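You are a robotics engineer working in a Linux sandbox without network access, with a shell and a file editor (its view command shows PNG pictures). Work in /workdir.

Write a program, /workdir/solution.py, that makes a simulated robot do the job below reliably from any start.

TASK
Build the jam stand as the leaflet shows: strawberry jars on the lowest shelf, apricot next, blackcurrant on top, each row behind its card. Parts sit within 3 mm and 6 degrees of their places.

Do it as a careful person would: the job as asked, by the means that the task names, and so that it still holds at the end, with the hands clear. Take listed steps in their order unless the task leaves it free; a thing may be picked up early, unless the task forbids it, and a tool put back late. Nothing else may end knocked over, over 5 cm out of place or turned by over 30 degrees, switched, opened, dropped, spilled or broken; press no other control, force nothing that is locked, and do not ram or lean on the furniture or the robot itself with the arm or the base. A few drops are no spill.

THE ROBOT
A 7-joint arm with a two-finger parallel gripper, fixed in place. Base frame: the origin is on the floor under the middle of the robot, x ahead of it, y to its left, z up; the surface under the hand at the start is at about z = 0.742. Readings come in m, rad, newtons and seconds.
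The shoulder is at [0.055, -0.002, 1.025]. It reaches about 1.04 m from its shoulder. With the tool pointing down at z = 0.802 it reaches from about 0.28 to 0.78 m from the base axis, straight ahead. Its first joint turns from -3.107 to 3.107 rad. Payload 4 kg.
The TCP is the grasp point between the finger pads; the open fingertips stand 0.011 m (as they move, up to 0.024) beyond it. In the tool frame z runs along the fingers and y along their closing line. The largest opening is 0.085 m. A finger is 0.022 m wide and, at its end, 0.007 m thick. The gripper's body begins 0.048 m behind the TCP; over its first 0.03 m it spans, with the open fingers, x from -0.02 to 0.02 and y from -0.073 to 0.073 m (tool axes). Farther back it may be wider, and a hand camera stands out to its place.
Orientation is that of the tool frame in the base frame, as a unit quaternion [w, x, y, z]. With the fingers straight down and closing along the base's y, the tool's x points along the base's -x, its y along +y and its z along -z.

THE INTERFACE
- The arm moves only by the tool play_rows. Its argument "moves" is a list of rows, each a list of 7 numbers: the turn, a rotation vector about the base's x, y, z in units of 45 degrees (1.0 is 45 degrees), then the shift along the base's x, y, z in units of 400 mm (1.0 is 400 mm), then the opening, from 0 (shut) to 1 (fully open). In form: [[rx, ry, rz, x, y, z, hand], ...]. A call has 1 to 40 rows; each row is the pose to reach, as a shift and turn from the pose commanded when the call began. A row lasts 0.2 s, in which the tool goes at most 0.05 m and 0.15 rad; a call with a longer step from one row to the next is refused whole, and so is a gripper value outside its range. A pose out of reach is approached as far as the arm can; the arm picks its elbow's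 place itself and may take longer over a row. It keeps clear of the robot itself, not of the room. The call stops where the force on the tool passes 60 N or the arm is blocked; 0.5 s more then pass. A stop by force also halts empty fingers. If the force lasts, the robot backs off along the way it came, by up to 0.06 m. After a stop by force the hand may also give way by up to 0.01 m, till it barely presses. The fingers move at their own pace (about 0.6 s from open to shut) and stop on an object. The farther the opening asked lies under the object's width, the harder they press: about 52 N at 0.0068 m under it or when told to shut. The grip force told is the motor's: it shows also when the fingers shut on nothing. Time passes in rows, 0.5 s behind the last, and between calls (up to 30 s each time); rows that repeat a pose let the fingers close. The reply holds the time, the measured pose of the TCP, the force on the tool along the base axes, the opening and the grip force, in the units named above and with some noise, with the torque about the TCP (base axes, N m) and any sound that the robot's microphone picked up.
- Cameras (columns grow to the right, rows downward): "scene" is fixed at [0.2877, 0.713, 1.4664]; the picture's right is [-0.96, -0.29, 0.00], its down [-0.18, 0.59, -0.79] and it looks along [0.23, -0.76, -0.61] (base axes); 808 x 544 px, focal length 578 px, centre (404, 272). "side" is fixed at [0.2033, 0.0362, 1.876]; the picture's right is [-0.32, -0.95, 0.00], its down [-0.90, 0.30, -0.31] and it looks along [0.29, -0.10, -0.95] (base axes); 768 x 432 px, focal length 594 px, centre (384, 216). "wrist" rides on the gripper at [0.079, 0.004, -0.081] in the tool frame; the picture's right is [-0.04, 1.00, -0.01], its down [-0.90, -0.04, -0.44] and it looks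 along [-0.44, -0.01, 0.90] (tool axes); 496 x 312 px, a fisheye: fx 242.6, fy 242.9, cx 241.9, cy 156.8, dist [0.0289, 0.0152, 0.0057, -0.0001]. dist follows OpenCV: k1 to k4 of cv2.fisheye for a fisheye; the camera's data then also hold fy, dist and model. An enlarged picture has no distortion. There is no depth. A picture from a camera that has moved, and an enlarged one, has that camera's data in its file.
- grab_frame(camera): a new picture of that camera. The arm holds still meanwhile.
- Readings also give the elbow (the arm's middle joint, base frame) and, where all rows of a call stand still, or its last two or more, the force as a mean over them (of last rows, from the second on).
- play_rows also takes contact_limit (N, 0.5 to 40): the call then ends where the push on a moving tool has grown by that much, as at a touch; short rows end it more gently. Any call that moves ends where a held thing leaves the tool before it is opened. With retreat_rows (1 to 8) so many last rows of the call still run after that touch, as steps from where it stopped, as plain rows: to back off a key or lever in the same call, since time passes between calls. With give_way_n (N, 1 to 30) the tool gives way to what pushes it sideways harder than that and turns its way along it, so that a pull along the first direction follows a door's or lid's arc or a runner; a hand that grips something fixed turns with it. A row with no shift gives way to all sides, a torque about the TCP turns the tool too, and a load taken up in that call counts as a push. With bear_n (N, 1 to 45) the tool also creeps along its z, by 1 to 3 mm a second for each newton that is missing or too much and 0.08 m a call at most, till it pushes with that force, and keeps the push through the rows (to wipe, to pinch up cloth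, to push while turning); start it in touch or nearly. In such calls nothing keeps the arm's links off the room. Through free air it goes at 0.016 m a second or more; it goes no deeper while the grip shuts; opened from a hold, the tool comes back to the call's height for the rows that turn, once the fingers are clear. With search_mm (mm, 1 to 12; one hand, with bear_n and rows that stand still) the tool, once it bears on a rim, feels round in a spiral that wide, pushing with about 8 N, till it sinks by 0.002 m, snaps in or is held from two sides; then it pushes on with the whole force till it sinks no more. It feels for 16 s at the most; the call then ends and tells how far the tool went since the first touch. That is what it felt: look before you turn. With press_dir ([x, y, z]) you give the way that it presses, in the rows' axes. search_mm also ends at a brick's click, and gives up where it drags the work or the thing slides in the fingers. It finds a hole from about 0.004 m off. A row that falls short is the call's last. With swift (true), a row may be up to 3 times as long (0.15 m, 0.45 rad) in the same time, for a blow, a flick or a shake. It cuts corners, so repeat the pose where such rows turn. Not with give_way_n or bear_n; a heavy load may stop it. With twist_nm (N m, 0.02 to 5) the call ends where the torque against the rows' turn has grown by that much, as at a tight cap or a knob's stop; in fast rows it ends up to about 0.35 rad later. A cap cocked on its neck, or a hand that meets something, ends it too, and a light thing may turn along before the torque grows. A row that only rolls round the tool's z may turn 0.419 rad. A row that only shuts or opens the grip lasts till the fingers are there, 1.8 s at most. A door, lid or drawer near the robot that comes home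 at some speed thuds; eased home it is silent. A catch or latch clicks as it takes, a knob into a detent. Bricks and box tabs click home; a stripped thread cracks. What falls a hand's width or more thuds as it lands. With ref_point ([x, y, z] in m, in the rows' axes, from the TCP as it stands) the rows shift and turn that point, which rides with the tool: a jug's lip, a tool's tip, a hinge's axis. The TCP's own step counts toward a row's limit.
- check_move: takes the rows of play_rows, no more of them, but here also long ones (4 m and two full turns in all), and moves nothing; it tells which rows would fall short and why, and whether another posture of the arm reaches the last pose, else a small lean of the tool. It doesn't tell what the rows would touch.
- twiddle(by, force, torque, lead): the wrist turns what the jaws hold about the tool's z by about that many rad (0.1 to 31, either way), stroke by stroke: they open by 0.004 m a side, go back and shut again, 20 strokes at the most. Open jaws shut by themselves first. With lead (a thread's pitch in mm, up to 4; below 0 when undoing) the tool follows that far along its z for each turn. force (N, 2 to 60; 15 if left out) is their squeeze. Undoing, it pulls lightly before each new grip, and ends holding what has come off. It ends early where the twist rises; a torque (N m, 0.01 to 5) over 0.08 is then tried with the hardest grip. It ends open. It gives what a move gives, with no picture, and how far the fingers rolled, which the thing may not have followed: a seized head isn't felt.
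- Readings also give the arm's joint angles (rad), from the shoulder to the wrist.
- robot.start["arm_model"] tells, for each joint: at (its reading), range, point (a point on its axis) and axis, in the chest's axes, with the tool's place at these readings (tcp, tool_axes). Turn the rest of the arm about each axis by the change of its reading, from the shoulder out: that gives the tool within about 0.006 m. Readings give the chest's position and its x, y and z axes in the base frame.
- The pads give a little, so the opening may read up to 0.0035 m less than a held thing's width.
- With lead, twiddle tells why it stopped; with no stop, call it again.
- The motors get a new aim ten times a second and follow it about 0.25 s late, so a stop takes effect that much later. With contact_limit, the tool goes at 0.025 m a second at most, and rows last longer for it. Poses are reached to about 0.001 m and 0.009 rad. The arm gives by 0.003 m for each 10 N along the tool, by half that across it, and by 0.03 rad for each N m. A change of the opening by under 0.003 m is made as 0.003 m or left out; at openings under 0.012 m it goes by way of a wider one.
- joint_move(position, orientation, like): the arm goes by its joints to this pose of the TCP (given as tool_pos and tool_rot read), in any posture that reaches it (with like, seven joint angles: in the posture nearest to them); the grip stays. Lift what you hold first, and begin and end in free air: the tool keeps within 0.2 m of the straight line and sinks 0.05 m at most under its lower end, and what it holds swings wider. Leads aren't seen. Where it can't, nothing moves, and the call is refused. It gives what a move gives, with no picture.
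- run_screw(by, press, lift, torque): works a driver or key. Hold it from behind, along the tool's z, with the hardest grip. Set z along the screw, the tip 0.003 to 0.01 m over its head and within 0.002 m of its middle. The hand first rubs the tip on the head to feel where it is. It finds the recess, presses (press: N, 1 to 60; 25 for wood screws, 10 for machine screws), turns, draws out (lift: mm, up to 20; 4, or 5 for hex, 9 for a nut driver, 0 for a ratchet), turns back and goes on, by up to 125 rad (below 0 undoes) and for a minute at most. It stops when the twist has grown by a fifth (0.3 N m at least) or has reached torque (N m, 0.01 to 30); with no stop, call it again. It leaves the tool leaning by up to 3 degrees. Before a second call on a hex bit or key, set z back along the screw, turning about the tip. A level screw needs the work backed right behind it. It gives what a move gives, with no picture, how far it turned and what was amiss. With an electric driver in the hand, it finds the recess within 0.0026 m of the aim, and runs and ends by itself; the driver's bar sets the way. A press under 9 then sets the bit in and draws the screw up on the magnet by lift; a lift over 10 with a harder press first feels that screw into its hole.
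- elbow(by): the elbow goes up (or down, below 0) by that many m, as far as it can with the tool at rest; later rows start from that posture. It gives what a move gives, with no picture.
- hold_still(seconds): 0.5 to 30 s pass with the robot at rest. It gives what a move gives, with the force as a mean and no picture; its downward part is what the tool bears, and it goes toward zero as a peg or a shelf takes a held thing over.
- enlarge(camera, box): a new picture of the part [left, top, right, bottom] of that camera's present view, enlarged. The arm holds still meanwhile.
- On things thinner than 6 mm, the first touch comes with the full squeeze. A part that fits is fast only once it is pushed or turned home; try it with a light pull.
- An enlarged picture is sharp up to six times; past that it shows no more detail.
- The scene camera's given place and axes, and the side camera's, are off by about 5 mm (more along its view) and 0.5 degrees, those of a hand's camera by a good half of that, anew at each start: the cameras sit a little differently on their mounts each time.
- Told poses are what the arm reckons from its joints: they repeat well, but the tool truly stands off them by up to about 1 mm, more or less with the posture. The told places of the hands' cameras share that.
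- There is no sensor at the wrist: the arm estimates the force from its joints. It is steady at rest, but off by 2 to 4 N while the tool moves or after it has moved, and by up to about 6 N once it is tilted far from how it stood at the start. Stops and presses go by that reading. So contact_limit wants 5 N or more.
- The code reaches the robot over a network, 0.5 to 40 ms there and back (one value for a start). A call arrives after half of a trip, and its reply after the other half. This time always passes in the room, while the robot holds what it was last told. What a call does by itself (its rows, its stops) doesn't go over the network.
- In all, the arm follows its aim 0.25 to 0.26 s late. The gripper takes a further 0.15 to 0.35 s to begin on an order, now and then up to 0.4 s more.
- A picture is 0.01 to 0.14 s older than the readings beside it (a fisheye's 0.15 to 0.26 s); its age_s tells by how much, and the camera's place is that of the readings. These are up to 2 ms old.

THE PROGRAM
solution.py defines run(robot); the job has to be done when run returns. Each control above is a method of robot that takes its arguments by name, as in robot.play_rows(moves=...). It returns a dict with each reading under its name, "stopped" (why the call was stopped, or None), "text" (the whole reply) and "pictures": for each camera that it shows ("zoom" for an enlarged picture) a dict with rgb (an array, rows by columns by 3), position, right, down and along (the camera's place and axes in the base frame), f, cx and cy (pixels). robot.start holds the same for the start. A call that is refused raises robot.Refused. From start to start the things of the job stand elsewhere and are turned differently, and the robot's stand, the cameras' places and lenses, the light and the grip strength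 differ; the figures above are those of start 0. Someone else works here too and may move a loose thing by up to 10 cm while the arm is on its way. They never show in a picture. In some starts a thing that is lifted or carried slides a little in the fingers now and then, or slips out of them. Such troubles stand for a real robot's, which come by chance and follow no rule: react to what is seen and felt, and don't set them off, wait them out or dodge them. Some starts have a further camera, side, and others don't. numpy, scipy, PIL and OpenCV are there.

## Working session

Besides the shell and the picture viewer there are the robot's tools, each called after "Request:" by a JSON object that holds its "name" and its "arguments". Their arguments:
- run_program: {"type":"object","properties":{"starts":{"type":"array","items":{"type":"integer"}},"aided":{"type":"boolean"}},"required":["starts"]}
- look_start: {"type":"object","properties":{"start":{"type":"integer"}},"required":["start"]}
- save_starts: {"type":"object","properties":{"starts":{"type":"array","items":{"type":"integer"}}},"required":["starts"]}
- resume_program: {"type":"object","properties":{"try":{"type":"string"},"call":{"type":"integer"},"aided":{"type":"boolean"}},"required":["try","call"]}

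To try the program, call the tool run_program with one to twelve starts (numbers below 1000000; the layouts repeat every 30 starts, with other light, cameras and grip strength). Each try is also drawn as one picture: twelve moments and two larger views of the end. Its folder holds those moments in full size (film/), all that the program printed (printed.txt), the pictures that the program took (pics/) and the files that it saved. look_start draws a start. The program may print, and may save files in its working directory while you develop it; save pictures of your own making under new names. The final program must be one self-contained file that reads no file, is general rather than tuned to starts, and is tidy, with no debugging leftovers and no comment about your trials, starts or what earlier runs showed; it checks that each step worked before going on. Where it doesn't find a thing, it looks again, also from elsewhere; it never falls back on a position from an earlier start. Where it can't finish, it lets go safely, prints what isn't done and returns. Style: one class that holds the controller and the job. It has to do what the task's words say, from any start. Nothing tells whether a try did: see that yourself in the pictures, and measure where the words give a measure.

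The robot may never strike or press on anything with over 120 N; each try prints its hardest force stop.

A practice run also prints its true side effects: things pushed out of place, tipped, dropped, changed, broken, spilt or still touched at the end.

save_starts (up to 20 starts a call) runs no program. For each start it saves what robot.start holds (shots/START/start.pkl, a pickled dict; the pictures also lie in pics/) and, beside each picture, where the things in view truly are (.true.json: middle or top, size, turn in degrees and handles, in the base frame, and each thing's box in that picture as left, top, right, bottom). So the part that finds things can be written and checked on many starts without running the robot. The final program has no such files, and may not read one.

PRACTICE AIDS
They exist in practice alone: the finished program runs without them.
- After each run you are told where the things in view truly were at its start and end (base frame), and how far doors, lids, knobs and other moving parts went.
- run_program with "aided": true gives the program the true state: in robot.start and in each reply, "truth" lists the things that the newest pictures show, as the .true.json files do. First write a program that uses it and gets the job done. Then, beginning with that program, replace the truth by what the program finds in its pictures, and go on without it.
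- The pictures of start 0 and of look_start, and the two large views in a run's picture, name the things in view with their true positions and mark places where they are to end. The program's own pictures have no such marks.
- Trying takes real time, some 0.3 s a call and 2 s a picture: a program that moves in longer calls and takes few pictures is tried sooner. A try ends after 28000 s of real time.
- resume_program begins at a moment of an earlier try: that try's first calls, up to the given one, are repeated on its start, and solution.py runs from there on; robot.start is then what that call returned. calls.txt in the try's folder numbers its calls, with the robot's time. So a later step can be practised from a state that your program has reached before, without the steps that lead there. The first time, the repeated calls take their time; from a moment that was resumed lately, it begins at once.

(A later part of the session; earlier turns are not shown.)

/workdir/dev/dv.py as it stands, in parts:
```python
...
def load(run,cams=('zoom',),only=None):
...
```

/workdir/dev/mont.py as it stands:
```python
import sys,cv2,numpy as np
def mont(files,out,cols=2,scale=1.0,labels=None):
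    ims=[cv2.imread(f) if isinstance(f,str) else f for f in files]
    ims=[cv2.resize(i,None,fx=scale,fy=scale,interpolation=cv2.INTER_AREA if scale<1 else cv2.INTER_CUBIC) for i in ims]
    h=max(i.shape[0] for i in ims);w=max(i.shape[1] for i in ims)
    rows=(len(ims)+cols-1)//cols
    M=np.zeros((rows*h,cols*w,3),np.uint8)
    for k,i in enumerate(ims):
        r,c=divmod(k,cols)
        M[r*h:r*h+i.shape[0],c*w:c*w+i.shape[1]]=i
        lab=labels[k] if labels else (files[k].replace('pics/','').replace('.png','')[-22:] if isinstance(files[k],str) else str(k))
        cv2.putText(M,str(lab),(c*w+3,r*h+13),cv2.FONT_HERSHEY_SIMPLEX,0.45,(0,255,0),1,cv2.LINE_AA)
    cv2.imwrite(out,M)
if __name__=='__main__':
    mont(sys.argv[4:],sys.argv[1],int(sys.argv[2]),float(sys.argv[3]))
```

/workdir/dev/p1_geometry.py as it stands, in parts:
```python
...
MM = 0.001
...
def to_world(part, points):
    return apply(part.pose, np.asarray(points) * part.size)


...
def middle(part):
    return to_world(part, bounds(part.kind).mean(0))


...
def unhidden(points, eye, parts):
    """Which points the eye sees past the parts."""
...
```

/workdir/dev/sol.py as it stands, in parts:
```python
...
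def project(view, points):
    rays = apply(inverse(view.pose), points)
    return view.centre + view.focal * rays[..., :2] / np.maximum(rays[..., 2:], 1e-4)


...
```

```bash
cd /workdir/dev; cat p5_job.py hooks.py build.py dv.py ed.py tr.py sv.py; ls; ls ../runs
```

```text
    # ------------------------------------------------------------------------ planning

    def lay_out_seats(self):
        """The leaflet's steps: what goes where on which earlier parts, and how deep it sinks in."""
        def seat(kind, supports, at, depth, flavour=None):
            self.seats.append(SimpleNamespace(kind=kind, supports=supports, at=np.array(at) * MM,
                                              depth=depth * MM * self.size, flavour=flavour, part=None))
            return self.seats[-1]

        base = seat("base", [], (0, 0, 0), 0)
        base.part = self.scene[0]
        sides = [seat("side", [base], (x, -8, 8), 10) for x in (-103, 103)]
        shelves = [seat("shelf", sides, (0, 60 * i - 60, 30 + 28 * i), 12.3) for i in range(3)]
        for (shelf, flavour), x in itertools.product(zip(shelves, FLAVOURS), (0, -62, 62)):
            seat("jar", [shelf], (x, 5.5, 4.5), 9.5, flavour)
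        for shelf, flavour in zip(shelves, FLAVOURS):
            seat("card", [shelf], (0, -22.5, 3), 11, flavour)
        posts = [seat("post", [base], (x, 98, 8), 24) for x in (-70, 70)]
        seat("sign", posts, (0, 0, 150), 20)

    def goal(self, seat):
        """The pose that the seat's part is to have, by where its supports now stand."""
        anchors = np.array([to_world(support.part, seat.at) for support in seat.supports])
        along = anchors[1] - anchors[0] if len(anchors) == 2 else seat.supports[0].part.pose[:3, 0]
        return shift(*anchors.mean(0)) @ turn(heading(along) * Z)

    def stances(self, part, pose, pads, grasp, lift):
        """Reachable and roomy ways for the hand to hold the part so, with the part at the pose."""
        opening = width(part) + 4 * MM
        others, result = without(self.scene, [part]), []
        for spin in SYMMETRIES[part.kind]:
            for cant in np.radians([0, 2, -2, 4, -4, 6, -6]):
                lean = spin @ shift(*pads) @ turn(cant * grasp[:3, 0]) @ shift(*-pads)
                tool = pose @ lean @ grasp
                strain = max(self.strain(tool), self.strain(shift(z=lift) @ tool))
                if tool[2, 2] < -0.55 and strain < 1:
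                    room = clearance(tool, opening, others)
                    floor = apply(tool, hand_skin(round(opening, 3)))[:, 2].min() - self.table
                    if room > -MM and floor > 2 * MM:
                        cost = 2 * strain + 40 * abs(cant) + 6 * np.exp(-room / (3 * MM))
                        result.append(SimpleNamespace(cost=cost, spin=spin, lean=lean, room=room,
                                                      roll=self.polar(tool)[5]))
                    break
        return result

    def plan(self, part, goal):
        """The best way to take the part where it is and to hold it at the goal."""
        best, roll = SimpleNamespace(cost=np.inf), self.polar(self.aim)[5]
        for cost, pads, grasp in sorted(grips(part), key=lambda entry: entry[0]):
            if cost >= best.cost - 0.3:
                break
            picks = self.stances(part, part.pose, pads, grasp, 30 * MM)
            for pick, put in itertools.product(picks, picks and self.stances(part, goal, pads, grasp, 30 * MM)):
                total = cost + pick.cost + put.cost + 0.1 * abs(pick.roll - roll) + 0.15 * abs(put.roll - pick.roll)
                if total < best.cost:
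                    best = SimpleNamespace(cost=total, part=part, pads=pads, grasp=grasp, pick=pick, put=put)
        return best

    # ------------------------------------------------------------------------- the job

    def stand(self):
        return [seat.part for seat in self.seats if seat.part]

    def above(self, pose, height):
        return self.from_polar(*self.raised(self.polar(pose), pose[2, 3] + height))

    def take(self, plan):
        part = plan.part
        self.grip = self.FULL_OPENING
        self.travel(self.above(part.pose @ plan.pick.lean @ plan.grasp, 0.1))
        before = part.pose
        if not self.locate([part], self.look()):
            raise Trouble(f"the {part.kind} has been moved")
        if len(SYMMETRIES[part.kind]) > 2:
            part.pose = shift(*part.pose[:3, 3] - before[:3, 3]) @ before
        pose = part.pose @ plan.pick.lean @ plan.grasp
        self.grip = min(self.FULL_OPENING, width(part) + 4 * MM + np.clip(plan.pick.room, MM, 12 * MM))
        over = skin(part)[:, 2].max() - pose[2, 3] + 32 * MM
        ready = self.above(pose, over)
        self.trim(ready)
        if not self.slide(pose @ inverse(ready) @ self.aim, contact_limit=10):
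            self.slide(ready)
            raise Trouble(f"the fingers met something beside the {part.kind}")
        self.set_grip(width(part) - 8 * MM)
        view = self.look()
        say('  closed', round(self.opening * 1000, 1), round(width(part) * 1000, 1), difference(np.eye(4), inverse(self.tool) @ pose) * 1000)  # DEV
        self.load = part
        slip = difference(np.eye(4), inverse(self.tool) @ pose) * [1, 0, 1, 0, 1, 0]
        self.held = motion(slip) @ inverse(plan.grasp)
        self.check_load()
        seen = self.gauge(view)
        plan.bias = difference(seen, self.held) * [1, 0, 1, 0, 1, 0]
        self.slide(shift(z=30 * MM) @ self.aim, 12 * MM)
        self.check_load()

    def put(self, plan, seat):
        part = plan.part
        self.travel(self.above(self.goal(seat) @ plan.put.lean @ inverse(self.held), seat.depth + 20 * MM))
        view = self.look()
        self.check_load()
        self.held = nudged(self.gauge(view), plan.bias)
        if not self.locate(self.stand(), view):
            raise Trouble("the stand has been moved")
        target = self.goal(seat) @ plan.put.lean @ inverse(self.held)
        self.trim(shift(z=seat.depth + 4 * MM) @ target)
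        start = self.aim
        axes = self.goal(seat)[:3, :2]
        for offset in [(0, 0), (1, 0), (-1, 0), (0, 1), (0, -1), (1, 1), (-1, 1), (1, -1), (-1, -1)]:
            over = shift(*axes @ offset * MM) @ start
            if any(offset):
                self.slide(shift(z=over[2, 3] - self.aim[2, 3]) @ self.aim)
                self.slide(over)
            self.slide(shift(z=-seat.depth - 9 * MM) @ over, 3 * MM, contact_limit=7)
            left = (self.tool - target)[2, 3]
            say('  poke', offset, 'left', round(left * 1000, 1), 'err', difference(np.eye(4), inverse(target @ self.held) @ self.tool @ self.held) * 1000, self.force)  # DEV
            if left < 3 * MM:
                break
        self.set_grip(width(part) + 4 * MM + np.clip(plan.put.room, 0, 8 * MM))
        self.load = None
        part.pose = self.goal(seat)
        seat.part = part
        self.slide(self.above(self.aim, skin(part)[:, 2].max() - self.aim[2, 3] + 35 * MM), 15 * MM)
        self.grip = self.FULL_OPENING
        self.slide(self.above(target, 0.12))
        view = self.look()
        self.locate(without(self.stand(), [part]), view)
        part.pose = self.goal(seat)
        self.locate([part], view)

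    def build(self):
        self.survey(self.tour())
        self.lay_out_seats()
        for seat in self.seats[1:]:
            loose = [part for part in without(self.scene, self.stand())
                     if (part.kind, part.flavour) == (seat.kind, seat.flavour)]
            plan = min((self.plan(part, self.goal(seat)) for part in loose), key=lambda plan: plan.cost)
            say(seat.kind, seat.flavour, 'cost', round(plan.cost, 2), plan.pads * 1000, 'pitch', round(np.degrees(np.arccos(-plan.grasp[2, 2]))), 'room', round(plan.pick.room * 1000, 1), round(plan.put.room * 1000, 1))  # DEV
            self.take(plan)
            self.put(plan, seat)


def run(robot):
    JamStand(robot).build()


# ======================= development recorder (not part of the final program)
import pickle, traceback, time as _time
class Rec:
    def __init__(s, robot):
        s._r = robot; s.start = robot.start; s.Refused = robot.Refused; s.log = []; s.lines = []; s.states = {}; s.n = 0; s.t = 0; s._add('start', {}, robot.start)
    def _add(s, name, kw, r):
        q = dict(r); q['pictures'] = {c: {**p, 'rgb': None} for c, p in r['pictures'].items()}
        s.t = r.get('time', s.t); s.truth = r.get('truth')
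        s.log.append((name, kw, q))
    def __getattr__(s, name):
        def call(**kw):
            r = getattr(s._r, name)(**kw); s.n += 1; s._add(name, kw, r); return r
        return call
_look = JamStand.look
def look(self, *a, **k):
    v = _look(self, *a, **k)
    REC.states[REC.n] = pickle.dumps({k: x for k, x in vars(self).items() if k not in ('robot', 'views')})
    return v
JamStand.look = look
_run = run
def run(robot):
    global REC
    REC = Rec(robot); t0 = _time.time()
    try: _run(REC)
    except Exception: print(traceback.format_exc()[-500:])
    pickle.dump(REC.log, open('log.pkl', 'wb')); pickle.dump(REC.states, open('states.pkl', 'wb'))
    open('trace.txt', 'w').write('\n'.join(REC.lines) + '\n')
    print('real %.0f cpu %.0f' % (_time.time() - t0, _time.process_time()))
import sys,os
os.chdir(os.path.dirname(os.path.abspath(__file__)))
s=''.join(open(f).read() for f in ['p1_geometry.py','p2_vision.py','p3_motion.py','p4_see.py','p5_job.py'])
SAY='''

np.set_printoptions(precision=2, suppress=True, linewidth=170)
REC = None
def say(*a):
    t = ' '.join(str(round(float(x), 4) if isinstance(x, (float, np.floating)) else x) for x in a)
    if REC is None: print(t)
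    else: REC.lines.append('[%d %.0fs] %s' % (REC.n, REC.t, t))
'''
open('sol.py','w').write(s+SAY)
if not sys.argv[1:]:
    open('../solution.py','w').write(''.join(l for l in s.splitlines(True) if not l.rstrip().endswith('# DEV')))
elif sys.argv[1:]!=['lib']:
    open('../solution.py','w').write(s+SAY+''.join(open(f).read() for f in sys.argv[1:]))
from sol import *
import sol,pickle,glob,json,time,sys
from mont import mont
np.set_printoptions(precision=3,suppress=True,linewidth=170)
def tool_of(r):
    w,x,y,z=r['tool_rot'];return motion(np.r_[r['tool_pos'],Rotation.from_quat([x,y,z,w]).as_rotvec()])
def load(run,cams=('zoom',),only=None):
    L=pickle.load(open(run+'/log.pkl','rb'));V=[];F={c:iter(sorted(glob.glob(f'{run}/pics/*_{c}.png'),key=lambda f:int(f.split('/')[-1].split('_')[0]))) for c in cams}
    for i,(n,kw,r) in enumerate(L):
        if 'tool_pos' in r: last=r
        for c,p in r['pictures'].items():
            if c in cams: f=next(F[c])
            if c in cams and (only is None or i in only):
                p=dict(p,rgb=cv2.imread(f)[:,:,::-1]);v=new_view(p);v.tool=tool_of(last);v.opening=last['grip_width'];v.n=i
                if kw.get('camera')=='wrist': mask_hand(v,v.tool,v.opening)
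                V.append(v)
    for c,p in L[0][2]['pictures'].items():
        f=glob.glob(f'{run}/pics/000_{c}.png')
        if f: p['rgb']=cv2.imread(f[0])[:,:,::-1]
    return V,L
KIND={'jam stand base':'base','stepped side':'side','sign post':'post','jar shelf':'shelf','flavour card':'card'}
def truth(s):
    T=json.load(open(f'../shots/{s%30}/pics/000_scene.true.json'))['things'];sc=[t for t in T if 'base' in t['name']][0]['size'][0]/.25
    return [new_part(KIND.get(t['name'],'jar'),shift(*t['centre'][:2],t['foot_top_z'][0])@turn(np.radians(t['yaw'])*Z),sc) for t in T]
def draw(v,parts,scene=None,k=1.5):
    im=v.rgb[:,:,::-1].copy();im[v.free==0]=im[v.free==0]//2+np.uint8([60,0,0]);im=cv2.resize(im,None,fx=k,fy=k,interpolation=cv2.INTER_CUBIC)
    P,D=seen_edges(v,parts,scene or parts);m=edge_match(v,P,D,MM)
    for q,mm in zip(project(v,P),m): cv2.circle(im,tuple(int(a) for a in((q+.5)*k-.5)*8),7,(0,255,0) if mm>.5 else (0,0,255),-1,cv2.LINE_AA,3)
    return im
def job(L): return JamStand(SimpleNamespace(start=L[0][2]))
def sub(f,*pairs):
    s=open(f).read()
    for a,b in zip(pairs[::2],pairs[1::2]):
        assert s.count(a)==1,(f,s.count(a),a)
        s=s.replace(a,b)
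    open(f,'w').write(s)
def between(f,a,b,new):
    s=open(f).read();i=s.index(a);j=s.index(b,i+1) if b else len(s)
    open(f,'w').write(s[:i]+new+s[j:])
import sys,pickle,numpy as np
np.set_printoptions(precision=1,suppress=True,linewidth=200)
L=pickle.load(open(f'../runs/{sys.argv[1]}/log.pkl','rb'));a,b=int(sys.argv[2]),int(sys.argv[3])
for i in range(a,min(b+1,len(L))):
    n,kw,r=L[i]
    if 'tool_pos' in r:
        tp=np.array(r['tool_pos'])
        print(i,n,len(kw.get('moves',[])),{k:v for k,v in kw.items() if k not in('moves','seconds')},'t',r['time'],tp*1000,'F',np.array(r['contact_force']),'M',r['moment'],'w %.1f'%(r['grip_width']*1000),r['grasp_force'],r['stopped'] or '',*[l for l in r['text'].split('\n') if 'sound' in l or 'heard' in l])
    elif r.get('truth'):
        T=r['truth'];T=T['things'] if isinstance(T,dict) and 'things' in T else T
        T=sorted(T,key=lambda t:np.linalg.norm(t['centre'][:2]-tp[:2]))
        print(i,n,len(T),[(t['name'],t['centre'],t['yaw'],t['tilt']) for t in T[:int(sys.argv[4]) if sys.argv[4:] else 1]])
from dv import *
run='../runs/'+sys.argv[1];ns=[int(a) for a in sys.argv[3:]]
V,L=load(run,only=ns);S=pickle.load(open(run+'/states.pkl','rb'));ims=[]
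for v in V:
    if sys.argv[2]=='raw' or v.n not in S: ims.append(v.rgb[:,:,::-1].copy());continue
    st=pickle.loads(S[v.n]);v.pose=v.told@st['mount']
    if st['load']: st['load'].pose=st['tool']@st['held']
    ims.append(draw(v,st['scene'],k=1))
mont(ims,'a.png',3,1,[v.n for v in V])
a.png
a12.png
a19.png
a2.png
a21.png
a3.png
a6.png
b.png
b19.png
b3.png
b6.png
build.py
c.png
dv.py
ed.py
explore_base.py
g2.py
geofit.py
hooks.py
ims.pkl
job_survey.py
mont.py
o1.txt
o2.txt
p1_geometry.py
p2_vision.py
p3_motion.py
p4_see.py
p5_job.py
sol.py
state19.pkl
state3.pkl
state6.pkl
sv.py
t1.py
t2.py
t3.py
t4.py
t5.py
t6.py
t7.py
tr.py
vis0.py
003_start0
004_start0
005_start0
006_start0
007_start0
008_start11
008_start12
008_start14
008_start17
008_start2
008_start20
008_start21
008_start23
008_start25
008_start27
008_start3
008_start8
009_start19
009_start3
009_start6
010_start0
010_start1
010_start2
010_start4
```

```bash
cd /workdir/dev; ls ../runs/010_start0 ../runs/010_start0/film; cat ../runs/010_start0/trace.txt | head -120
```

```text
../runs/010_start0:
calls.txt
film
film.png
log.pkl
pics
printed.txt
solution.py
states.pkl
trace.txt

../runs/010_start0/film:
00_0s.png
01_17s.png
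02_29s.png
03_77s.png
04_94s.png
05_112s.png
06_133s.png
07_157s.png
08_186s.png
09_220s.png
10_244s.png
11_284s.png
[25 30s]   base view 0.8647 334 [ -2.43  -0.53   2.    -8.75   0.65 -12.12]
[25 30s]   base view 0.8545 489 [ 0.03 -0.81  2.11 -0.08 -1.83 -7.89]
[25 30s]   base view 0.9031 463 [ 0.95 -0.71  4.34 -2.99 -0.76 -9.  ]
[25 30s]   base view 0.9012 236 [  0.2    0.01   8.49 -23.52   8.06 -12.64]
[25 30s]   base view 0.8696 159 [ 5.15  9.89 10.35 13.64 -5.95 -6.8 ]
[25 30s]   base view 0.8168 296 [ 3.96  3.94  4.24  4.84 -2.11 -9.77]
[25 30s]   base view 0.7537 351 [ 3.71  2.43  4.42  2.13 -1.69 -9.93]
[25 30s]   base view 0.3464 3 [-11.83 -18.56  33.86   0.03  -0.22 -49.74]
[25 30s]   scatter [0.07 0.04 0.11 0.08 0.07 0.12]
[25 30s] adjust 7 0.7417 1.0152 [ 0.71  0.47  2.37 -0.3   3.62  0.89]
[25 30s] find shelf 3 [0.87 0.85 0.82 0.5  0.48 0.47 0.46]
[25 30s] find side 2 [0.82 0.8  0.47 0.25 0.24 0.19]
[25 30s] find rack 1 [0.75 0.36 0.3  0.23 0.21]
[25 30s] find sign 1 [0.83 0.33 0.31 0.28 0.26]
[25 30s] find jar 9 [0.8  0.78 0.77 0.75 0.75 0.74 0.74 0.72 0.69 0.38 0.34 0.3  0.23]
[25 30s]   scatter [0.15 0.04 0.21 0.16 0.25 0.35]
[25 30s] adjust 8 0.7425 1.0142 [ 0.54  0.71  1.91 -0.17  4.05  1.25]
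[25 30s] sign [1. 1. 1.] 0.8261
[25 30s] scene camera 0.7989 [-1.94 -0.32  8.22  1.57 -5.   -0.55]
[25 30s] find easel 1 [0.75 0.65 0.64 0.49 0.2  0.2  0.2  0.18 0.18 0.18 0.17 0.16 0.15]
[25 30s] jar hues [-1.43 -1.43 -1.4   0.    0.    0.01  0.51  0.64  0.66]
[25 30s] card hues [-1.35  0.11  0.63]
[25 30s] side None cost 0.85 [ 0.   19.27 48.51] pitch 0 room 15.1 26.5
[28 65s]   locate side 1 0.81 [ 0.38 -0.41 -1.28]
[30 67s]   trim [-0.    0.12  0.33  0.18  0.14 -0.45]
[34 73s]   closed 15.3 14.9 [-0.49 -0.13  0.43  3.27  0.62 -5.06]
[34 73s]   gauge 0.87 [-0.26  0.02  0.4  -1.17 -1.09 -2.71]
[38 78s]   gauge 0.88 [-0.23  0.09  0.46 -1.78 -0.41 -3.04]
[38 78s]   locate base 1 0.91 [0.25 0.03 1.01]
[40 80s]   trim [-0.07 -0.1   0.09  0.01  0.11  0.4 ]
[41 83s]   stop stopped in row 7: the force on the tool changed by as much as was asked; the commanded pose now lies on the row's line, as far along as the tool got [ 0.14  0.08  5.33 -0.1  -1.01  1.2 ]
[41 83s]   poke (0, 0) left 0.3 err [-0.11  0.17  0.31  0.99  0.2   1.2 ] [1.3 0.1 1.1]
[46 88s]   locate base 1 0.88 [-0.15 -0.55 -1.16]
[46 88s]   locate side 1 0.7 [-0.32  0.21 -0.13]
[46 88s] side None cost 0.7 [ 0.   19.27 48.51] pitch 10 room 40.0 24.7
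[49 92s]   locate side 1 0.85 [ 0.25 -0.57  2.01]
[51 95s]   trim [-0.55 -0.38 -0.08  0.39 -0.01 -0.24]
[55 100s]   closed 15.3 14.9 [-0.13  0.1  -0.21  3.78 -0.57 -3.95]
[55 100s]   gauge 0.89 [-0.62 -0.1   0.66  1.07  2.38 -1.49]
[59 107s]   gauge 0.82 [-0.86 -0.03 -0.1  -0.1   0.48 -1.5 ]
[59 107s]   locate base 2 0.92 [ 0.43  0.61 -0.58]
[61 109s]   trim [-0.09  0.3  -0.26  0.26  0.2   0.03]
[62 111s]   stop stopped in row 7: the force on the tool changed by as much as was asked; the commanded pose now lies on the row's line, as far along as the tool got [-0.17 -0.22  5.97 -1.54  2.33  0.69]
[62 111s]   poke (0, 0) left 1.0 err [ 0.41 -0.2   1.01 -1.77 -2.17  0.69] [1.8 1.5 1.8]
[67 116s]   locate base 2 0.88 [-0.59 -0.87  1.06]
[67 116s]   locate side 1 0.73 [-0.41  0.78  2.46]
[67 116s] shelf None cost 0.25 [ 0.    0.   15.04] pitch 0 room 12.3 24.3
[70 127s]   locate shelf 1 0.89 [ 0.07  0.32 -0.08]
[72 129s]   trim [-0.19 -0.44 -0.29 -0.   -0.   -0.09]
[76 134s]   closed 59.1 59.0 [-0.02 -0.04  0.05  1.69  1.67 -0.51]
[76 134s]   gauge 0.88 [ 0.05 -0.23  0.09  0.1  -3.78 -0.34]
[80 139s]   gauge 0.9 [ 0.1  -0.23  0.07  1.38 -4.13 -0.7 ]
[80 139s]   locate base 3 0.88 [-0.08  1.28 -0.47]
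[81 140s]   stop None [  0.5   -1.36  11.29  -7.77 -23.38   0.76]
[82 141s]   trim [ 1.11 -1.37 11.25  2.82  0.05  0.08]
[83 142s]   stop None [  0.49  -0.85  10.42  -9.87 -28.96   0.05]
[84 143s]   trim [ 0.79 -1.48 10.44  3.19  0.32  0.08]
[85 144s]   stop stopped in row 1: the force on the tool passed its limit at 68 N (the readings are from after the stop); the commanded pose is now the measured one [  0.57  -1.44   8.03  -7.73 -14.98  -2.75]
[86 146s]   stop stopped in row 7: the force on the tool changed by as much as was asked; the commanded pose now lies on the row's line, as far along as the tool got [ 2.2   0.1  11.57  1.15 -1.6   2.81]
[86 146s]   poke (0, 0) left 15.3 err [ 0.36  3.7  15.26 20.66 -2.46  0.75] [-1.3  0.2  2.5]
[89 149s]   stop stopped in row 7: the force on the tool changed by as much as was asked; the commanded pose now lies on the row's line, as far along as the tool got [-0.7   0.15  8.77 -2.38  3.22  1.14]
[89 149s]   poke (1, 0) left 12.5 err [ 2.29  0.84 12.46 17.12 -7.3  -0.87] [-0.4 -0.3 -0.4]
[92 153s]   stop stopped in row 6: the force on the tool changed by as much as was asked; the commanded pose now lies on the row's line, as far along as the tool got [-0.1   0.15 10.67  1.88 -6.    5.64]
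[92 153s]   poke (-1, 0) left 14.4 err [-0.04  1.58 14.36 24.64 -0.42  3.55] [-0.4  0.8  2.4]
[95 156s]   stop stopped in row 6: the force on the tool changed by as much as was asked; the commanded pose now lies on the row's line, as far along as the tool got [ 0.45 -0.2  11.17  2.37 -3.25 -1.57]
[95 156s]   poke (0, 1) left 14.9 err [ 1.14  3.14 14.86 21.85 -0.84 -3.65] [-1.6  1.5  1.1]
[98 159s]   poke (0, -1) left 4.3 err [ 0.74 -0.07  4.26 10.67 -2.56 -0.87] [-1.5  0.7  3.5]
[101 163s]   stop stopped in row 6: the force on the tool changed by as much as was asked; the commanded pose now lies on the row's line, as far along as the tool got [-0.06  0.35 11.07  3.66  5.16  0.  ]
[101 163s]   poke (1, 1) left 14.8 err [ 1.79  2.31 14.76 13.45 -2.13 -2.05] [-0.6  0.7  2.3]
[104 166s]   stop stopped in row 7: the force on the tool changed by as much as was asked; the commanded pose now lies on the row's line, as far along as the tool got [-0.05 -0.16 10.97 -0.46 -2.78  2.81]
[104 166s]   poke (-1, 1) left 14.7 err [ 0.31  2.66 14.66 22.27 -3.64  0.75] [-1.5  0.4  1.5]
[107 169s]   stop stopped in row 7: the force on the tool changed by as much as was asked; the commanded pose now lies on the row's line, as far along as the tool got [ 0.15  0.16  8.57 -0.43 -2.79  0.01]
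[107 169s]   poke (1, -1) left 12.3 err [ 1.95  0.76 12.26 22.27 -3.64 -2.04] [-0.9  0.1  0.7]
[110 173s]   poke (-1, -1) left 5.0 err [ 1.01 -0.22  4.96 15.5  -6.1  -9.25] [ 0.6 -0.8  1.2]
[115 177s]   locate base 3 0.86 [ 0.13 -0.89  1.07]
[115 177s]   locate shelf 1 0.88 [ 0.54 -0.24  2.15]
[115 177s] shelf None cost 5.23 [ 0.    0.   15.04] pitch 0 room 0.5 18.2
[118 187s]   locate shelf 1 0.89 [-0.01  0.35  0.18]
[120 190s]   trim [ 0.68  0.45  0.5  -0.46  0.83 -0.92]
[122 191s]   trim [-0.24  0.33  0.6  -0.82 -0.13  0.38]
[127 196s]   closed 59.1 59.0 [-0.73  0.75  0.28  2.46 -1.92  3.77]
[127 196s]   gauge 0.89 [ 0.58 -0.24 -0.02 -0.61 -4.88  4.12]
[131 202s]   gauge 0.86 [ 0.66 -0.23 -0.07  0.53 -5.12  4.02]
[131 202s]   locate base 4 0.93 [0.35 0.2  0.62]
[133 204s]   trim [-0.08  0.24  0.68 -0.79  0.85 -0.97]
[135 205s]   trim [ 0.23  0.24 -0.82  0.12  0.38 -0.01]
[137 208s]   stop stopped in row 8: the force on the tool changed by as much as was asked; the commanded pose now lies on the row's line, as far along as the tool got [-0.29 -0.34  5.06 -6.47 10.46 -8.79]
[137 208s]   poke (0, 0) left 0.1 err [ 0.43 -0.17  0.06  0.65 -0.54 -0.07] [-0.3  0.5  1.9]
[142 213s]   locate base 4 0.86 [-0.23 -0.25  0.24]
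[142 213s]   locate shelf 1 0.83 [ 1.07 -0.24 -1.  ]
[142 213s] shelf None cost 0.64 [ 0.    0.   15.04] pitch 0 room 40.0 18.2
[145 217s]   locate shelf 1 0.88 [-0.1   0.57  0.52]
[147 220s]   trim [ 0.29  0.52  0.01  0.16 -0.17  0.23]
[151 224s]   closed 59.1 59.0 [ 0.47  0.73  0.37  1.37 -0.69  0.57]
[151 224s]   gauge 0.89 [ 0.11 -0.26 -0.13 -0.62 -5.56  1.32]
[155 230s]   gauge 0.89 [ 0.12 -0.26 -0.13  0.08 -4.42  0.73]
[155 230s]   locate base 5 0.91 [0.5  0.09 0.35]
[157 232s]   trim [ 0.17  0.28 -0.16  0.45 -0.29 -0.02]
[158 234s]   stop stopped in row 8: the force on the tool changed by as much as was asked; the commanded pose now lies on the row's line, as far along as the tool got [-0.32 -0.28  5.02  1.22 -4.46 -0.16]
[158 234s]   poke (0, 0) left 0.0 err [ 0.31 -0.13  0.02  3.9   2.49 -0.16] [0.1 1.2 1.8]
[163 239s]   locate base 5 0.88 [-0.21 -0.14 -1.08]
[163 239s]   locate shelf 1 0.83 [ 0.98 -0.62 -0.38]
[163 239s] jar strawberry cost 0.37 [ 0.    0.   31.27] pitch 0 room 27.7 10.1
[166 245s]   locate jar 1 0.83 [   0.47    0.26 -126.65]
[168 248s]   trim [ 0.49  0.18  0.24  0.13 -0.3  -0.23]
[172 252s]   closed 39.9 40.4 [ 0.2   0.18  0.45  2.98 -4.44 -2.01]
[172 252s]   gauge 0.88 [ -2.5   -0.13   1.81   1.22 -29.17   0.07]
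[176 258s]   gauge 0.85 [-2.07 -0.29  1.94  0.77  5.57  0.15]
[176 258s]   locate base 6 0.9 [0.34 0.12 0.36]
[178 261s]   trim [-0.74  0.1   0.1  -0.25  0.03  0.11]
[180 262s]   trim [ 0.62  0.42  0.26 -0.25  0.03  0.11]
[181 264s]   stop stopped in row 7: the force on the tool changed by as much as was asked; the commanded pose now lies on the row's line, as far along as the tool got [ 0.09 -0.11  5.98  2.21 -0.42  0.9 ]
[181 264s]   poke (0, 0) left 1.0 err [ 0.89 -0.01  1.01 -2.24 -0.25  0.9 ] [ 0.8  1.1 -0.2]
[186 269s]   locate base 6 0.88 [-0.08  0.06  0.17]
[186 269s]   locate jar 1 0.75 [ -1.09   0.24 -73.36]
[186 269s] jar strawberry cost 0.73 [ 0.    0.   31.27] pitch 0 room 20.5 6.4
[189 274s]   locate jar 1 0.87 [  0.11   0.64 -33.33]
[191 276s]   trim [ 0.15  0.05  0.04  0.42 -0.18  0.38]
[195 281s]   closed 39.9 40.4 [-0.16 -0.01 -0.35  5.52 -1.6   3.12]
[195 281s]   gauge 0.75 [-1.28 -0.26  2.62  3.77 10.    0.09]
```

View /workdir/start0/pics/000_scene.png

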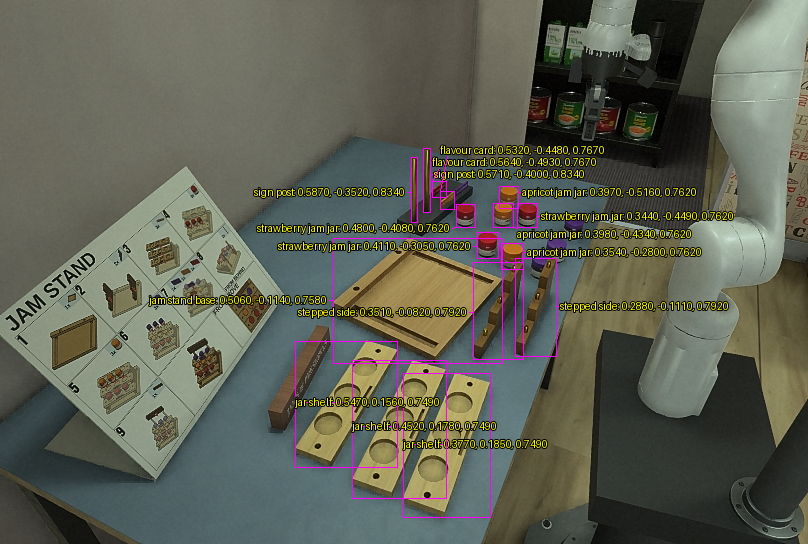

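```bash
cd /workdir/dev; for s in 1 2 4; do echo == $s; grep -n -E "^\[[0-9]+ [0-9]+s\] (card|post|sign)" -A14 ../runs/010_start$s/trace.txt | cut -c1-150 | grep -v trim | head -50; done
```

```text
== 1
18:[25 30s] sign [1. 1. 1.] 0.8316
19-[25 30s] scene camera 0.8032 [0.47 0.09 5.33 4.69 2.46 2.24]
20-[25 30s] find easel 1 [0.71 0.59 0.59 0.24 0.22 0.15 0.15 0.14 0.14 0.14 0.13 0.12 0.11]
21-[25 30s] jar hues [-1.43 -1.42 -1.41  0.08  0.09  0.09  0.55  0.59  0.61]
22:[25 30s] card hues [-1.47  0.02  0.5 ]
23-[25 30s] side None cost 0.39 [ 0.   19.93 49.76] pitch 0 room 12.2 27.4
24-[28 64s]   locate side 1 0.8 [ 0.24 -0.03 -0.59]
26-[34 72s]   closed 15.6 15.4 [-0.2  -0.03  0.21  1.6  -3.52 -0.08]
27-[34 72s]   gauge 0.81 [-0.66 -0.02  0.23 -4.2  -0.34 -0.98]
28-[38 78s]   gauge 0.82 [-0.65 -0.1   0.2  -3.45 -0.15  0.04]
29-[38 78s]   locate base 1 0.9 [0.15 0.7  1.22]
31-[41 82s]   stop stopped in row 7: the force on the tool changed by as much as was asked; the commanded pose now lies on the row's line, as far alon
32-[41 82s]   poke (0, 0) left -0.0 err [ 0.25  0.03 -0.08  2.66 -3.73 -3.4 ] [ 1.4 -0.2 -0.8]
33-[46 87s]   locate base 1 0.88 [-0.07 -0.43 -0.96]
34-[46 87s]   locate side 1 0.68 [-0.36 -0.24 -2.14]
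35-[46 87s] side None cost 1.19 [ 0.   19.93 49.76] pitch 10 room 40.0 12.0
36-[49 92s]   locate side 1 0.84 [ 0.1  -0.04 -1.58]
--
224:[378 490s] card strawberry cost 3.48 [-30.42   0.    29.83] pitch 0 room 6.2 4.2
225-[381 497s]   locate card 1 0.84 [ 0.02 -0.46 -0.72]
228-[389 506s]   closed 3.9 4.1 [-0.23  0.17 -0.01 -2.32  2.01 -2.53]
229-[389 506s]   gauge 0.0 [-5.19  0.    2.3  -0.   26.67 -0.  ]
230-[393 513s]   gauge 0.0 [-1.88  0.    2.34  0.01  8.22 -0.01]
231-[393 513s]   locate base 15 0.62 [0.53 0.09 1.43]
233-[396 517s]   poke (0, 0) left -5.3 err [-0.64 -0.09 -5.34 -0.46  2.    5.75] [-0.8  0.2 -0.5]
234-[401 522s]   locate base 15 0.62 [ 0.03 -0.16  0.23]
235-[401 522s]   locate card 1 0.73 [ 1.62 -4.7  14.98]
236:[401 522s] card apricot cost 5.5 [-30.42   0.    29.83] pitch 0 room 2.0 4.9
237-[404 529s]   locate card 1 0.87 [ 0.13 -0.05  4.53]
239-[410 535s]   closed 3.9 4.1 [-0.59  0.08  0.47 -0.69 -0.87 -0.8 ]
240-[410 535s]   gauge 0.0 [-0.   0.   1.5 -0.  -0.   0. ]
241-[414 542s]   gauge 0.63 [ -7.98  -0.06  -2.55  -0.01 -51.48   0.78]
242-[414 542s]   locate base 16 0.64 [ 0.32  0.06 -3.69]
245-[419 546s]   stop stopped in row 3: the force on the tool changed by as much as was asked; the commanded pose now lies on the row's line, as far a
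246-[419 546s]   poke (0, 0) left 14.1 err [-0.24 -0.13 13.87 -4.63  5.87 -9.1 ] [-1.5  0.7 -0.2]
247-[422 549s]   stop stopped in row 3: the force on the tool changed by as much as was asked; the commanded pose now lies on the row's line, as far a
248-[422 549s]   poke (1, 0) left 14.2 err [-1.01 -0.35 14.25  5.08 -1.65 -3.7 ] [-1.5 -0.8 -0.7]
249-[425 552s]   stop stopped in row 3: the force on the tool changed by as much as was asked; the commanded pose now lies on the row's line, as far a
250-[425 552s]   poke (-1, 0) left 13.9 err [ 0.55 -0.96 14.2  -2.37 -8.38 -6.33] [-1.7 -1.2 -3. ]
--
265:[448 572s] card blackcurrant cost 2.87 [-30.42   0.    29.83] pitch 0 room 6.2 5.8
266-[451 578s]   locate card 1 0.73 [-0.35  4.85  6.37]
269-[460 587s]   closed 0.0 4.1 [ 0.27  0.12 -0.26 -9.81 -4.92 -0.73]
== 2
18:[24 28s] sign [1. 1. 1.] 0.8717
19-[24 28s] scene camera 0.7692 [-1.2   0.77  2.93 -8.71  1.56  3.47]
20-[24 28s] find easel 1 [0.8  0.74 0.72 0.71 0.51 0.46 0.45 0.43 0.43 0.43 0.4  0.28 0.26]
21-[24 28s] jar hues [-1.41 -1.4  -1.4  -0.06 -0.06 -0.05  0.42  0.44  0.44]
22:[24 28s] card hues [-1.23  0.15  0.62]
23-[24 28s] side None cost 0.81 [ 0.   19.96 49.81] pitch 10 room 17.0 25.7
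24-[27 63s]   locate side 1 0.86 [-0.14 -1.25  4.25]
26-[33 71s]   closed 15.5 15.4 [-0.37 -0.01  0.05 -2.27  3.58 -4.77]
27-[33 71s]   gauge 0.86 [  0.61  -0.24  -0.44   2.1  -13.78  -1.83]
28-[38 79s]   gauge 0.83 [ 0.67 -0.22  0.3   2.14 -0.33 -0.35]
29-[38 79s]   locate base 1 0.89 [ 0.68 -0.43  2.21]
31-[41 83s]   stop stopped in row 7: the force on the tool changed by as much as was asked; the commanded pose now lies on the row's line, as far alon
32-[41 83s]   poke (0, 0) left -1.2 err [-0.47  0.33 -1.09 -4.1  -0.22 -1.81] [-0.1  0.8  0.2]
33-[46 88s]   locate base 1 0.88 [-0.67  0.21 -0.88]
34-[46 88s]   locate side 1 0.84 [0.72 0.41 4.2 ]
35-[46 88s] side None cost 1.14 [ 0.   19.96 49.81] pitch 20 room 40.0 24.4
36-[49 95s]   locate side 1 0.86 [ 0.02 -0.89  3.03]
== 4
18:[24 30s] sign [1. 1. 1.] 0.8476
19-[24 30s] scene camera 0.747 [ 4.48 -0.09 -1.16 -8.99  8.82 -1.78]
20-[24 30s] find easel 1 [0.7  0.69 0.66 0.66 0.64 0.64 0.42 0.34 0.33 0.28 0.27 0.26 0.24]
21-[24 30s] jar hues [-1.47 -1.46 -1.46  0.01  0.01  0.02  0.49  0.49  0.49]
22:[24 30s] card hues [-1.44  0.04  0.47]
23-[24 30s] side None cost 4.79 [ 0.   40.8  61.39] pitch 50 room 26.2 16.4
24-[27 65s]   locate side 1 0.85 [-1.21  1.98  1.19]
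26-[33 73s]   closed 16.0 15.8 [ 0.08 -0.06 -0.45 -0.85  1.76 -2.71]
27-[33 73s]   gauge 0.82 [ 0.31 -0.07  1.89 -2.78  1.6   1.56]
28-[37 79s]   gauge 0.86 [ 0.36 -0.08  1.85 -2.48  0.82  1.42]
29-[37 79s]   locate base 1 0.9 [-2.62  0.96  0.73]
31-[40 83s]   stop stopped in row 7: the force on the tool changed by as much as was asked; the commanded pose now lies on the row's line, as far alon
32-[40 83s]   poke (0, 0) left 0.1 err [-0.3   0.3   0.07  0.42  3.14  0.08] [ 0.6 -2.1  4.9]
33-[45 89s]   locate base 1 0.94 [ 1.21 -0.46 -0.29]
34-[45 89s]   locate side 1 0.87 [-1.14  0.05  0.96]
35-[45 89s] side None cost 0.31 [ 0.   20.4  50.65] pitch 0 room 40.0 28.0
36-[48 93s]   locate side 1 0.83 [-0.25  1.08 -7.6 ]
```

```bash
cd /workdir/dev; export OMP_NUM_THREADS=1 OPENBLAS_NUM_THREADS=1; python3 build.py lib; python3 sv.py 010_start1 raw 381 389 393 401 414 368; ls ../runs/010_start1/pics | tail -30 | tr '\n' ' '
```

```text
394_zoom.json 394_zoom.png 397_zoom.json 397_zoom.png 405_zoom.json 405_zoom.png 409_zoom.json 409_zoom.png 418_zoom.json 418_zoom.png 421_zoom.json 421_zoom.png 429_zoom.json 429_zoom.png 434_zoom.json 434_zoom.png 442_zoom.json 442_zoom.png 445_zoom.json 445_zoom.png 451_zoom.json 451_zoom.png 456_zoom.json 456_zoom.png 491_zoom.json 491_zoom.png 494_zoom.json 494_zoom.png 503_zoom.json 503_zoom.png 
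```

View /workdir/dev/a.png

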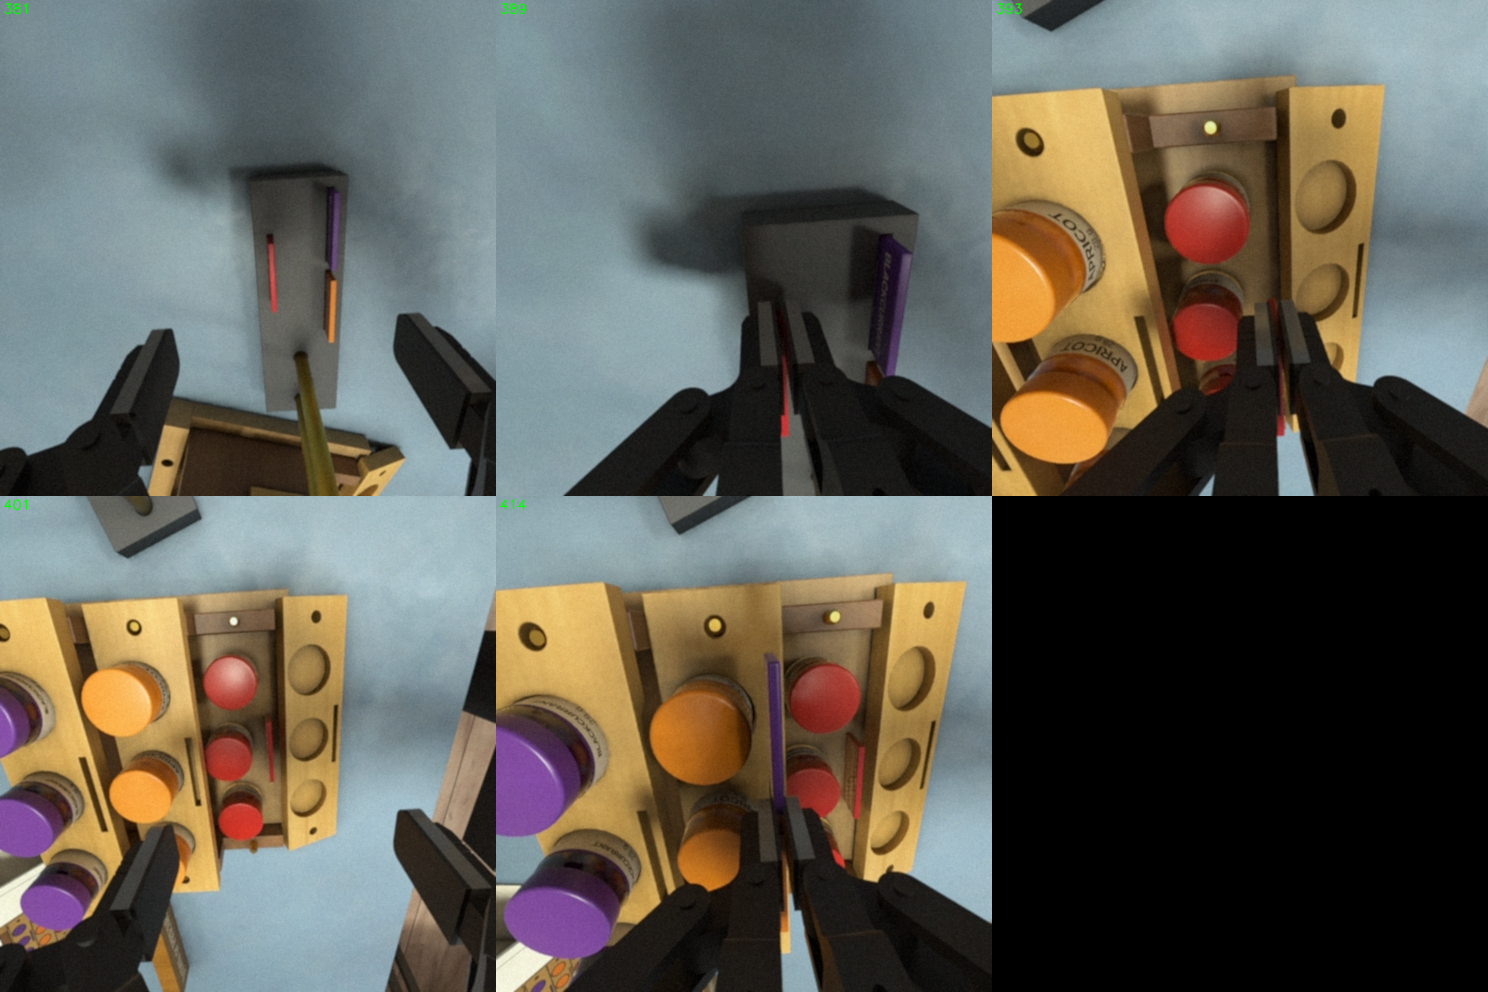

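```bash
cd /workdir/dev; export OMP_NUM_THREADS=1 OPENBLAS_NUM_THREADS=1; grep -E "jar|closed|gauge" ../runs/010_start1/trace.txt | sed -n 18,60p | cut -c1-100; cat > t8.py <<'E'
from dv import *
run='../runs/010_start1'
S=pickle.load(open(run+'/states.pkl','rb'))
print(sorted(S))
L=pickle.load(open(run+'/log.pkl','rb'))
print([(n,list(r['pictures'])) for n,k,r in L[26:36]])
print(L[28+1][2]['pictures'].get('zoom') or L[28][2]['pictures'].get('zoom'))
E
python3 t8.py; cat ../runs/010_start*/printed.txt | grep real
```

```text
[179 236s] jar strawberry cost 0.41 [ 0.    0.   31.93] pitch 0 room 19.7 10.6
[182 242s]   locate jar 1 0.83 [ -0.46  -0.36 113.3 ]
[188 248s]   closed 41.6 41.7 [ 0.12 -0.02  0.01 -2.61 -1.04 -6.53]
[188 248s]   gauge 0.76 [ 1.53 -0.01 -0.15  3.03 44.18 -0.06]
[192 253s]   gauge 0.8 [ -1.45  -0.07   1.29  -0.03 -26.46  -0.01]
[200 262s]   locate jar 1 0.36 [  6.69  -0.53 -73.35]
[200 262s] jar strawberry cost 0.62 [ 0.    0.   31.93] pitch 0 room 28.2 7.0
[203 268s]   locate jar 1 0.83 [-0.12  1.28 -0.05]
[209 274s]   closed 41.6 41.7 [-0.27  0.52 -0.54 -3.34 -3.85  0.2 ]
[209 274s]   gauge 0.77 [-1.3   0.08  2.3  -3.23 11.53 -0.01]
[213 280s]   gauge 0.82 [-1.21  0.02  2.17 -2.47  3.9   0.03]
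[223 291s]   locate jar 1 0.46 [  6.64   0.66 -20.18]
[223 291s] jar strawberry cost 0.99 [ 0.    0.   31.93] pitch 0 room 11.3 7.0
[226 295s]   locate jar 1 0.85 [-0.57 -0.07 40.  ]
[232 302s]   closed 41.6 41.7 [-0.52  0.26 -0.31 -3.94  0.25  0.89]
[232 302s]   gauge 0.81 [ -1.52  -0.04   1.57  -2.97 -32.39  -0.  ]
[236 307s]   gauge 0.83 [-1.28 -0.02  2.46 -0.34 40.86  0.06]
[244 316s]   locate jar 1 0.38 [1.72 1.28 0.06]
[244 316s] jar apricot cost 0.2 [ 0.    0.   31.93] pitch 0 room 20.5 10.6
[247 322s]   locate jar 1 0.83 [ 0.17  0.68 20.  ]
[253 328s]   closed 41.1 41.7 [-0.59  0.09 -0.17 -4.52 -3.04 -3.82]
[253 328s]   gauge 0.75 [-1.82 -0.03  2.05 -1.98  2.54  0.07]
[257 336s]   gauge 0.81 [ -1.8   -0.14   1.73  -0.01 -18.6    0.05]
[265 345s]   locate jar 1 0.82 [ 0.62  0.49 93.32]
[265 345s] jar apricot cost 0.71 [ 0.    0.   31.93] pitch 0 room 17.2 6.5
[268 351s]   locate jar 1 0.86 [ -0.19   0.57 -20.02]
[274 358s]   closed 42.1 41.7 [ 0.39 -0.72 -0.23 -0.02 -1.44 -0.89]
[274 358s]   gauge 0.83 [-1.85 -0.17  2.02  1.73  7.75  0.04]
[278 365s]   gauge 0.81 [-1.44 -0.04  2.4   2.52 56.52 -0.1 ]
[288 375s]   locate jar 1 0.74 [  0.36   0.02 -66.66]
[288 375s] jar apricot cost 1.01 [ 0.    0.   31.93] pitch 10 room 13.5 7.4
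[291 381s]   locate jar 1 0.8 [0.01 0.41 6.67]
[297 387s]   closed 41.1 41.7 [-0.17 -0.65 -0.21 -0.76  2.   -1.17]
[297 387s]   gauge 0.76 [-2.24  0.1   2.32 -2.1   2.7   0.39]
[301 393s]   gauge 0.82 [-2.31 -0.03  2.56  0.89 20.26 -0.17]
[309 401s]   locate jar 1 0.71 [   1.17    0.38 -126.61]
[309 401s] jar blackcurrant cost 0.19 [ 0.    0.   31.93] pitch 0 room 40.0 10.6
[312 406s]   locate jar 1 0.8 [-0.07  0.91 39.96]
[318 413s]   closed 42.1 41.7 [ 0.56  0.07 -0.47  3.38  0.29  1.83]
[318 413s]   gauge 0.65 [-4.44  0.17  3.97 -0.86 -5.86 -0.18]
[322 419s]   gauge 0.72 [-3.48  0.16  3.97 -0.73 45.58 -0.18]
[332 430s]   locate jar 1 0.85 [ 1.31  1.14 46.65]
[332 430s] jar blackcurrant cost 0.25 [ 0.    0.   31.93] pitch 0 room 40.0 10.6
[3, 6, 9, 12, 15, 19, 22, 25, 28, 34, 38, 46, 49, 55, 59, 70, 73, 81, 85, 120, 123, 131, 135, 152, 155, 164, 168, 179, 182, 188, 192, 200, 203, 209, 213, 223, 226, 232, 236, 244, 247, 253, 257, 265, 268, 274, 278, 288, 291, 297, 301, 309, 312, 318, 322, 332, 335, 341, 345, 355, 358, 366, 370, 378, 381, 389, 393, 401, 404, 410, 414, 448, 451, 460]
[('play_rows', []), ('hold_still', []), ('enlarge', ['zoom']), ('play_rows', []), ('hold_still', []), ('play_rows', []), ('play_rows', []), ('hold_still', []), ('enlarge', ['zoom']), ('play_rows', [])]
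{'position': array([ 0.432, -0.121,  0.993]), 'right': array([-0.971, -0.238,  0.009]), 'down': array([-0.216,  0.899,  0.381]), 'along': array([-0.099,  0.368, -0.924]), 'f': 291.3, 'cx': 255.2, 'cy': 246.2, 'age_s': 0.211, 'rgb': None}
real 431 cpu 83
real 821 cpu 107
real 463 cpu 84
real 246 cpu 58
```

```bash
cd /workdir/dev; export OMP_NUM_THREADS=1 OPENBLAS_NUM_THREADS=1; cat > t8.py <<'E'
from dv import *
run='../runs/010_start1'
S=pickle.load(open(run+'/states.pkl','rb'))
V,L=load(run,only=[182,188,253,318,203,247])
ims=[]
for v in V:
    st=pickle.loads(S[v.n]);v.pose=v.told@st['mount']
    J=[p for p in st['scene'] if p.kind=='jar']
    J=[p for p in J if (abs(project(v,middle(p))-248)<200).all()]
    J.sort(key=lambda p:np.linalg.norm(middle(p)-v.pose[:3,3]))
    for p in (J[:2] if v.n in (188,253,318) else J[-1:]):
        c=project(v,middle(p));r=v.focal*0.036/((middle(p)-v.pose[:3,3])@v.pose[:3,2]);k=200/r
        M=np.array([[k,0,200-k*c[0]],[0,k,200-k*c[1]]])
        im=cv2.warpAffine(v.rgb[:,:,::-1].copy(),M,(400,400),flags=cv2.INTER_CUBIC)
        for z,col in ((0,(0,255,0)),(5.5,(255,255,0)),(19,(255,255,0)),(30,(0,255,255)),(39.8,(0,255,0))):
            a=np.linspace(0,6.283,24);P=to_world(p,np.c_[19.8*np.cos(a),19.8*np.sin(a),0*a+z]*MM)
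            P=P[unhidden(P,v.pose[:3,3],[p])]
            for q in project(v,P): cv2.circle(im,tuple(int(x) for x in M@np.r_[q,1]),1,col,-1)
        ims.append(im)
mont(ims,'a.png',4,1)
E
python3 t8.py
```

```text
(no output)
```

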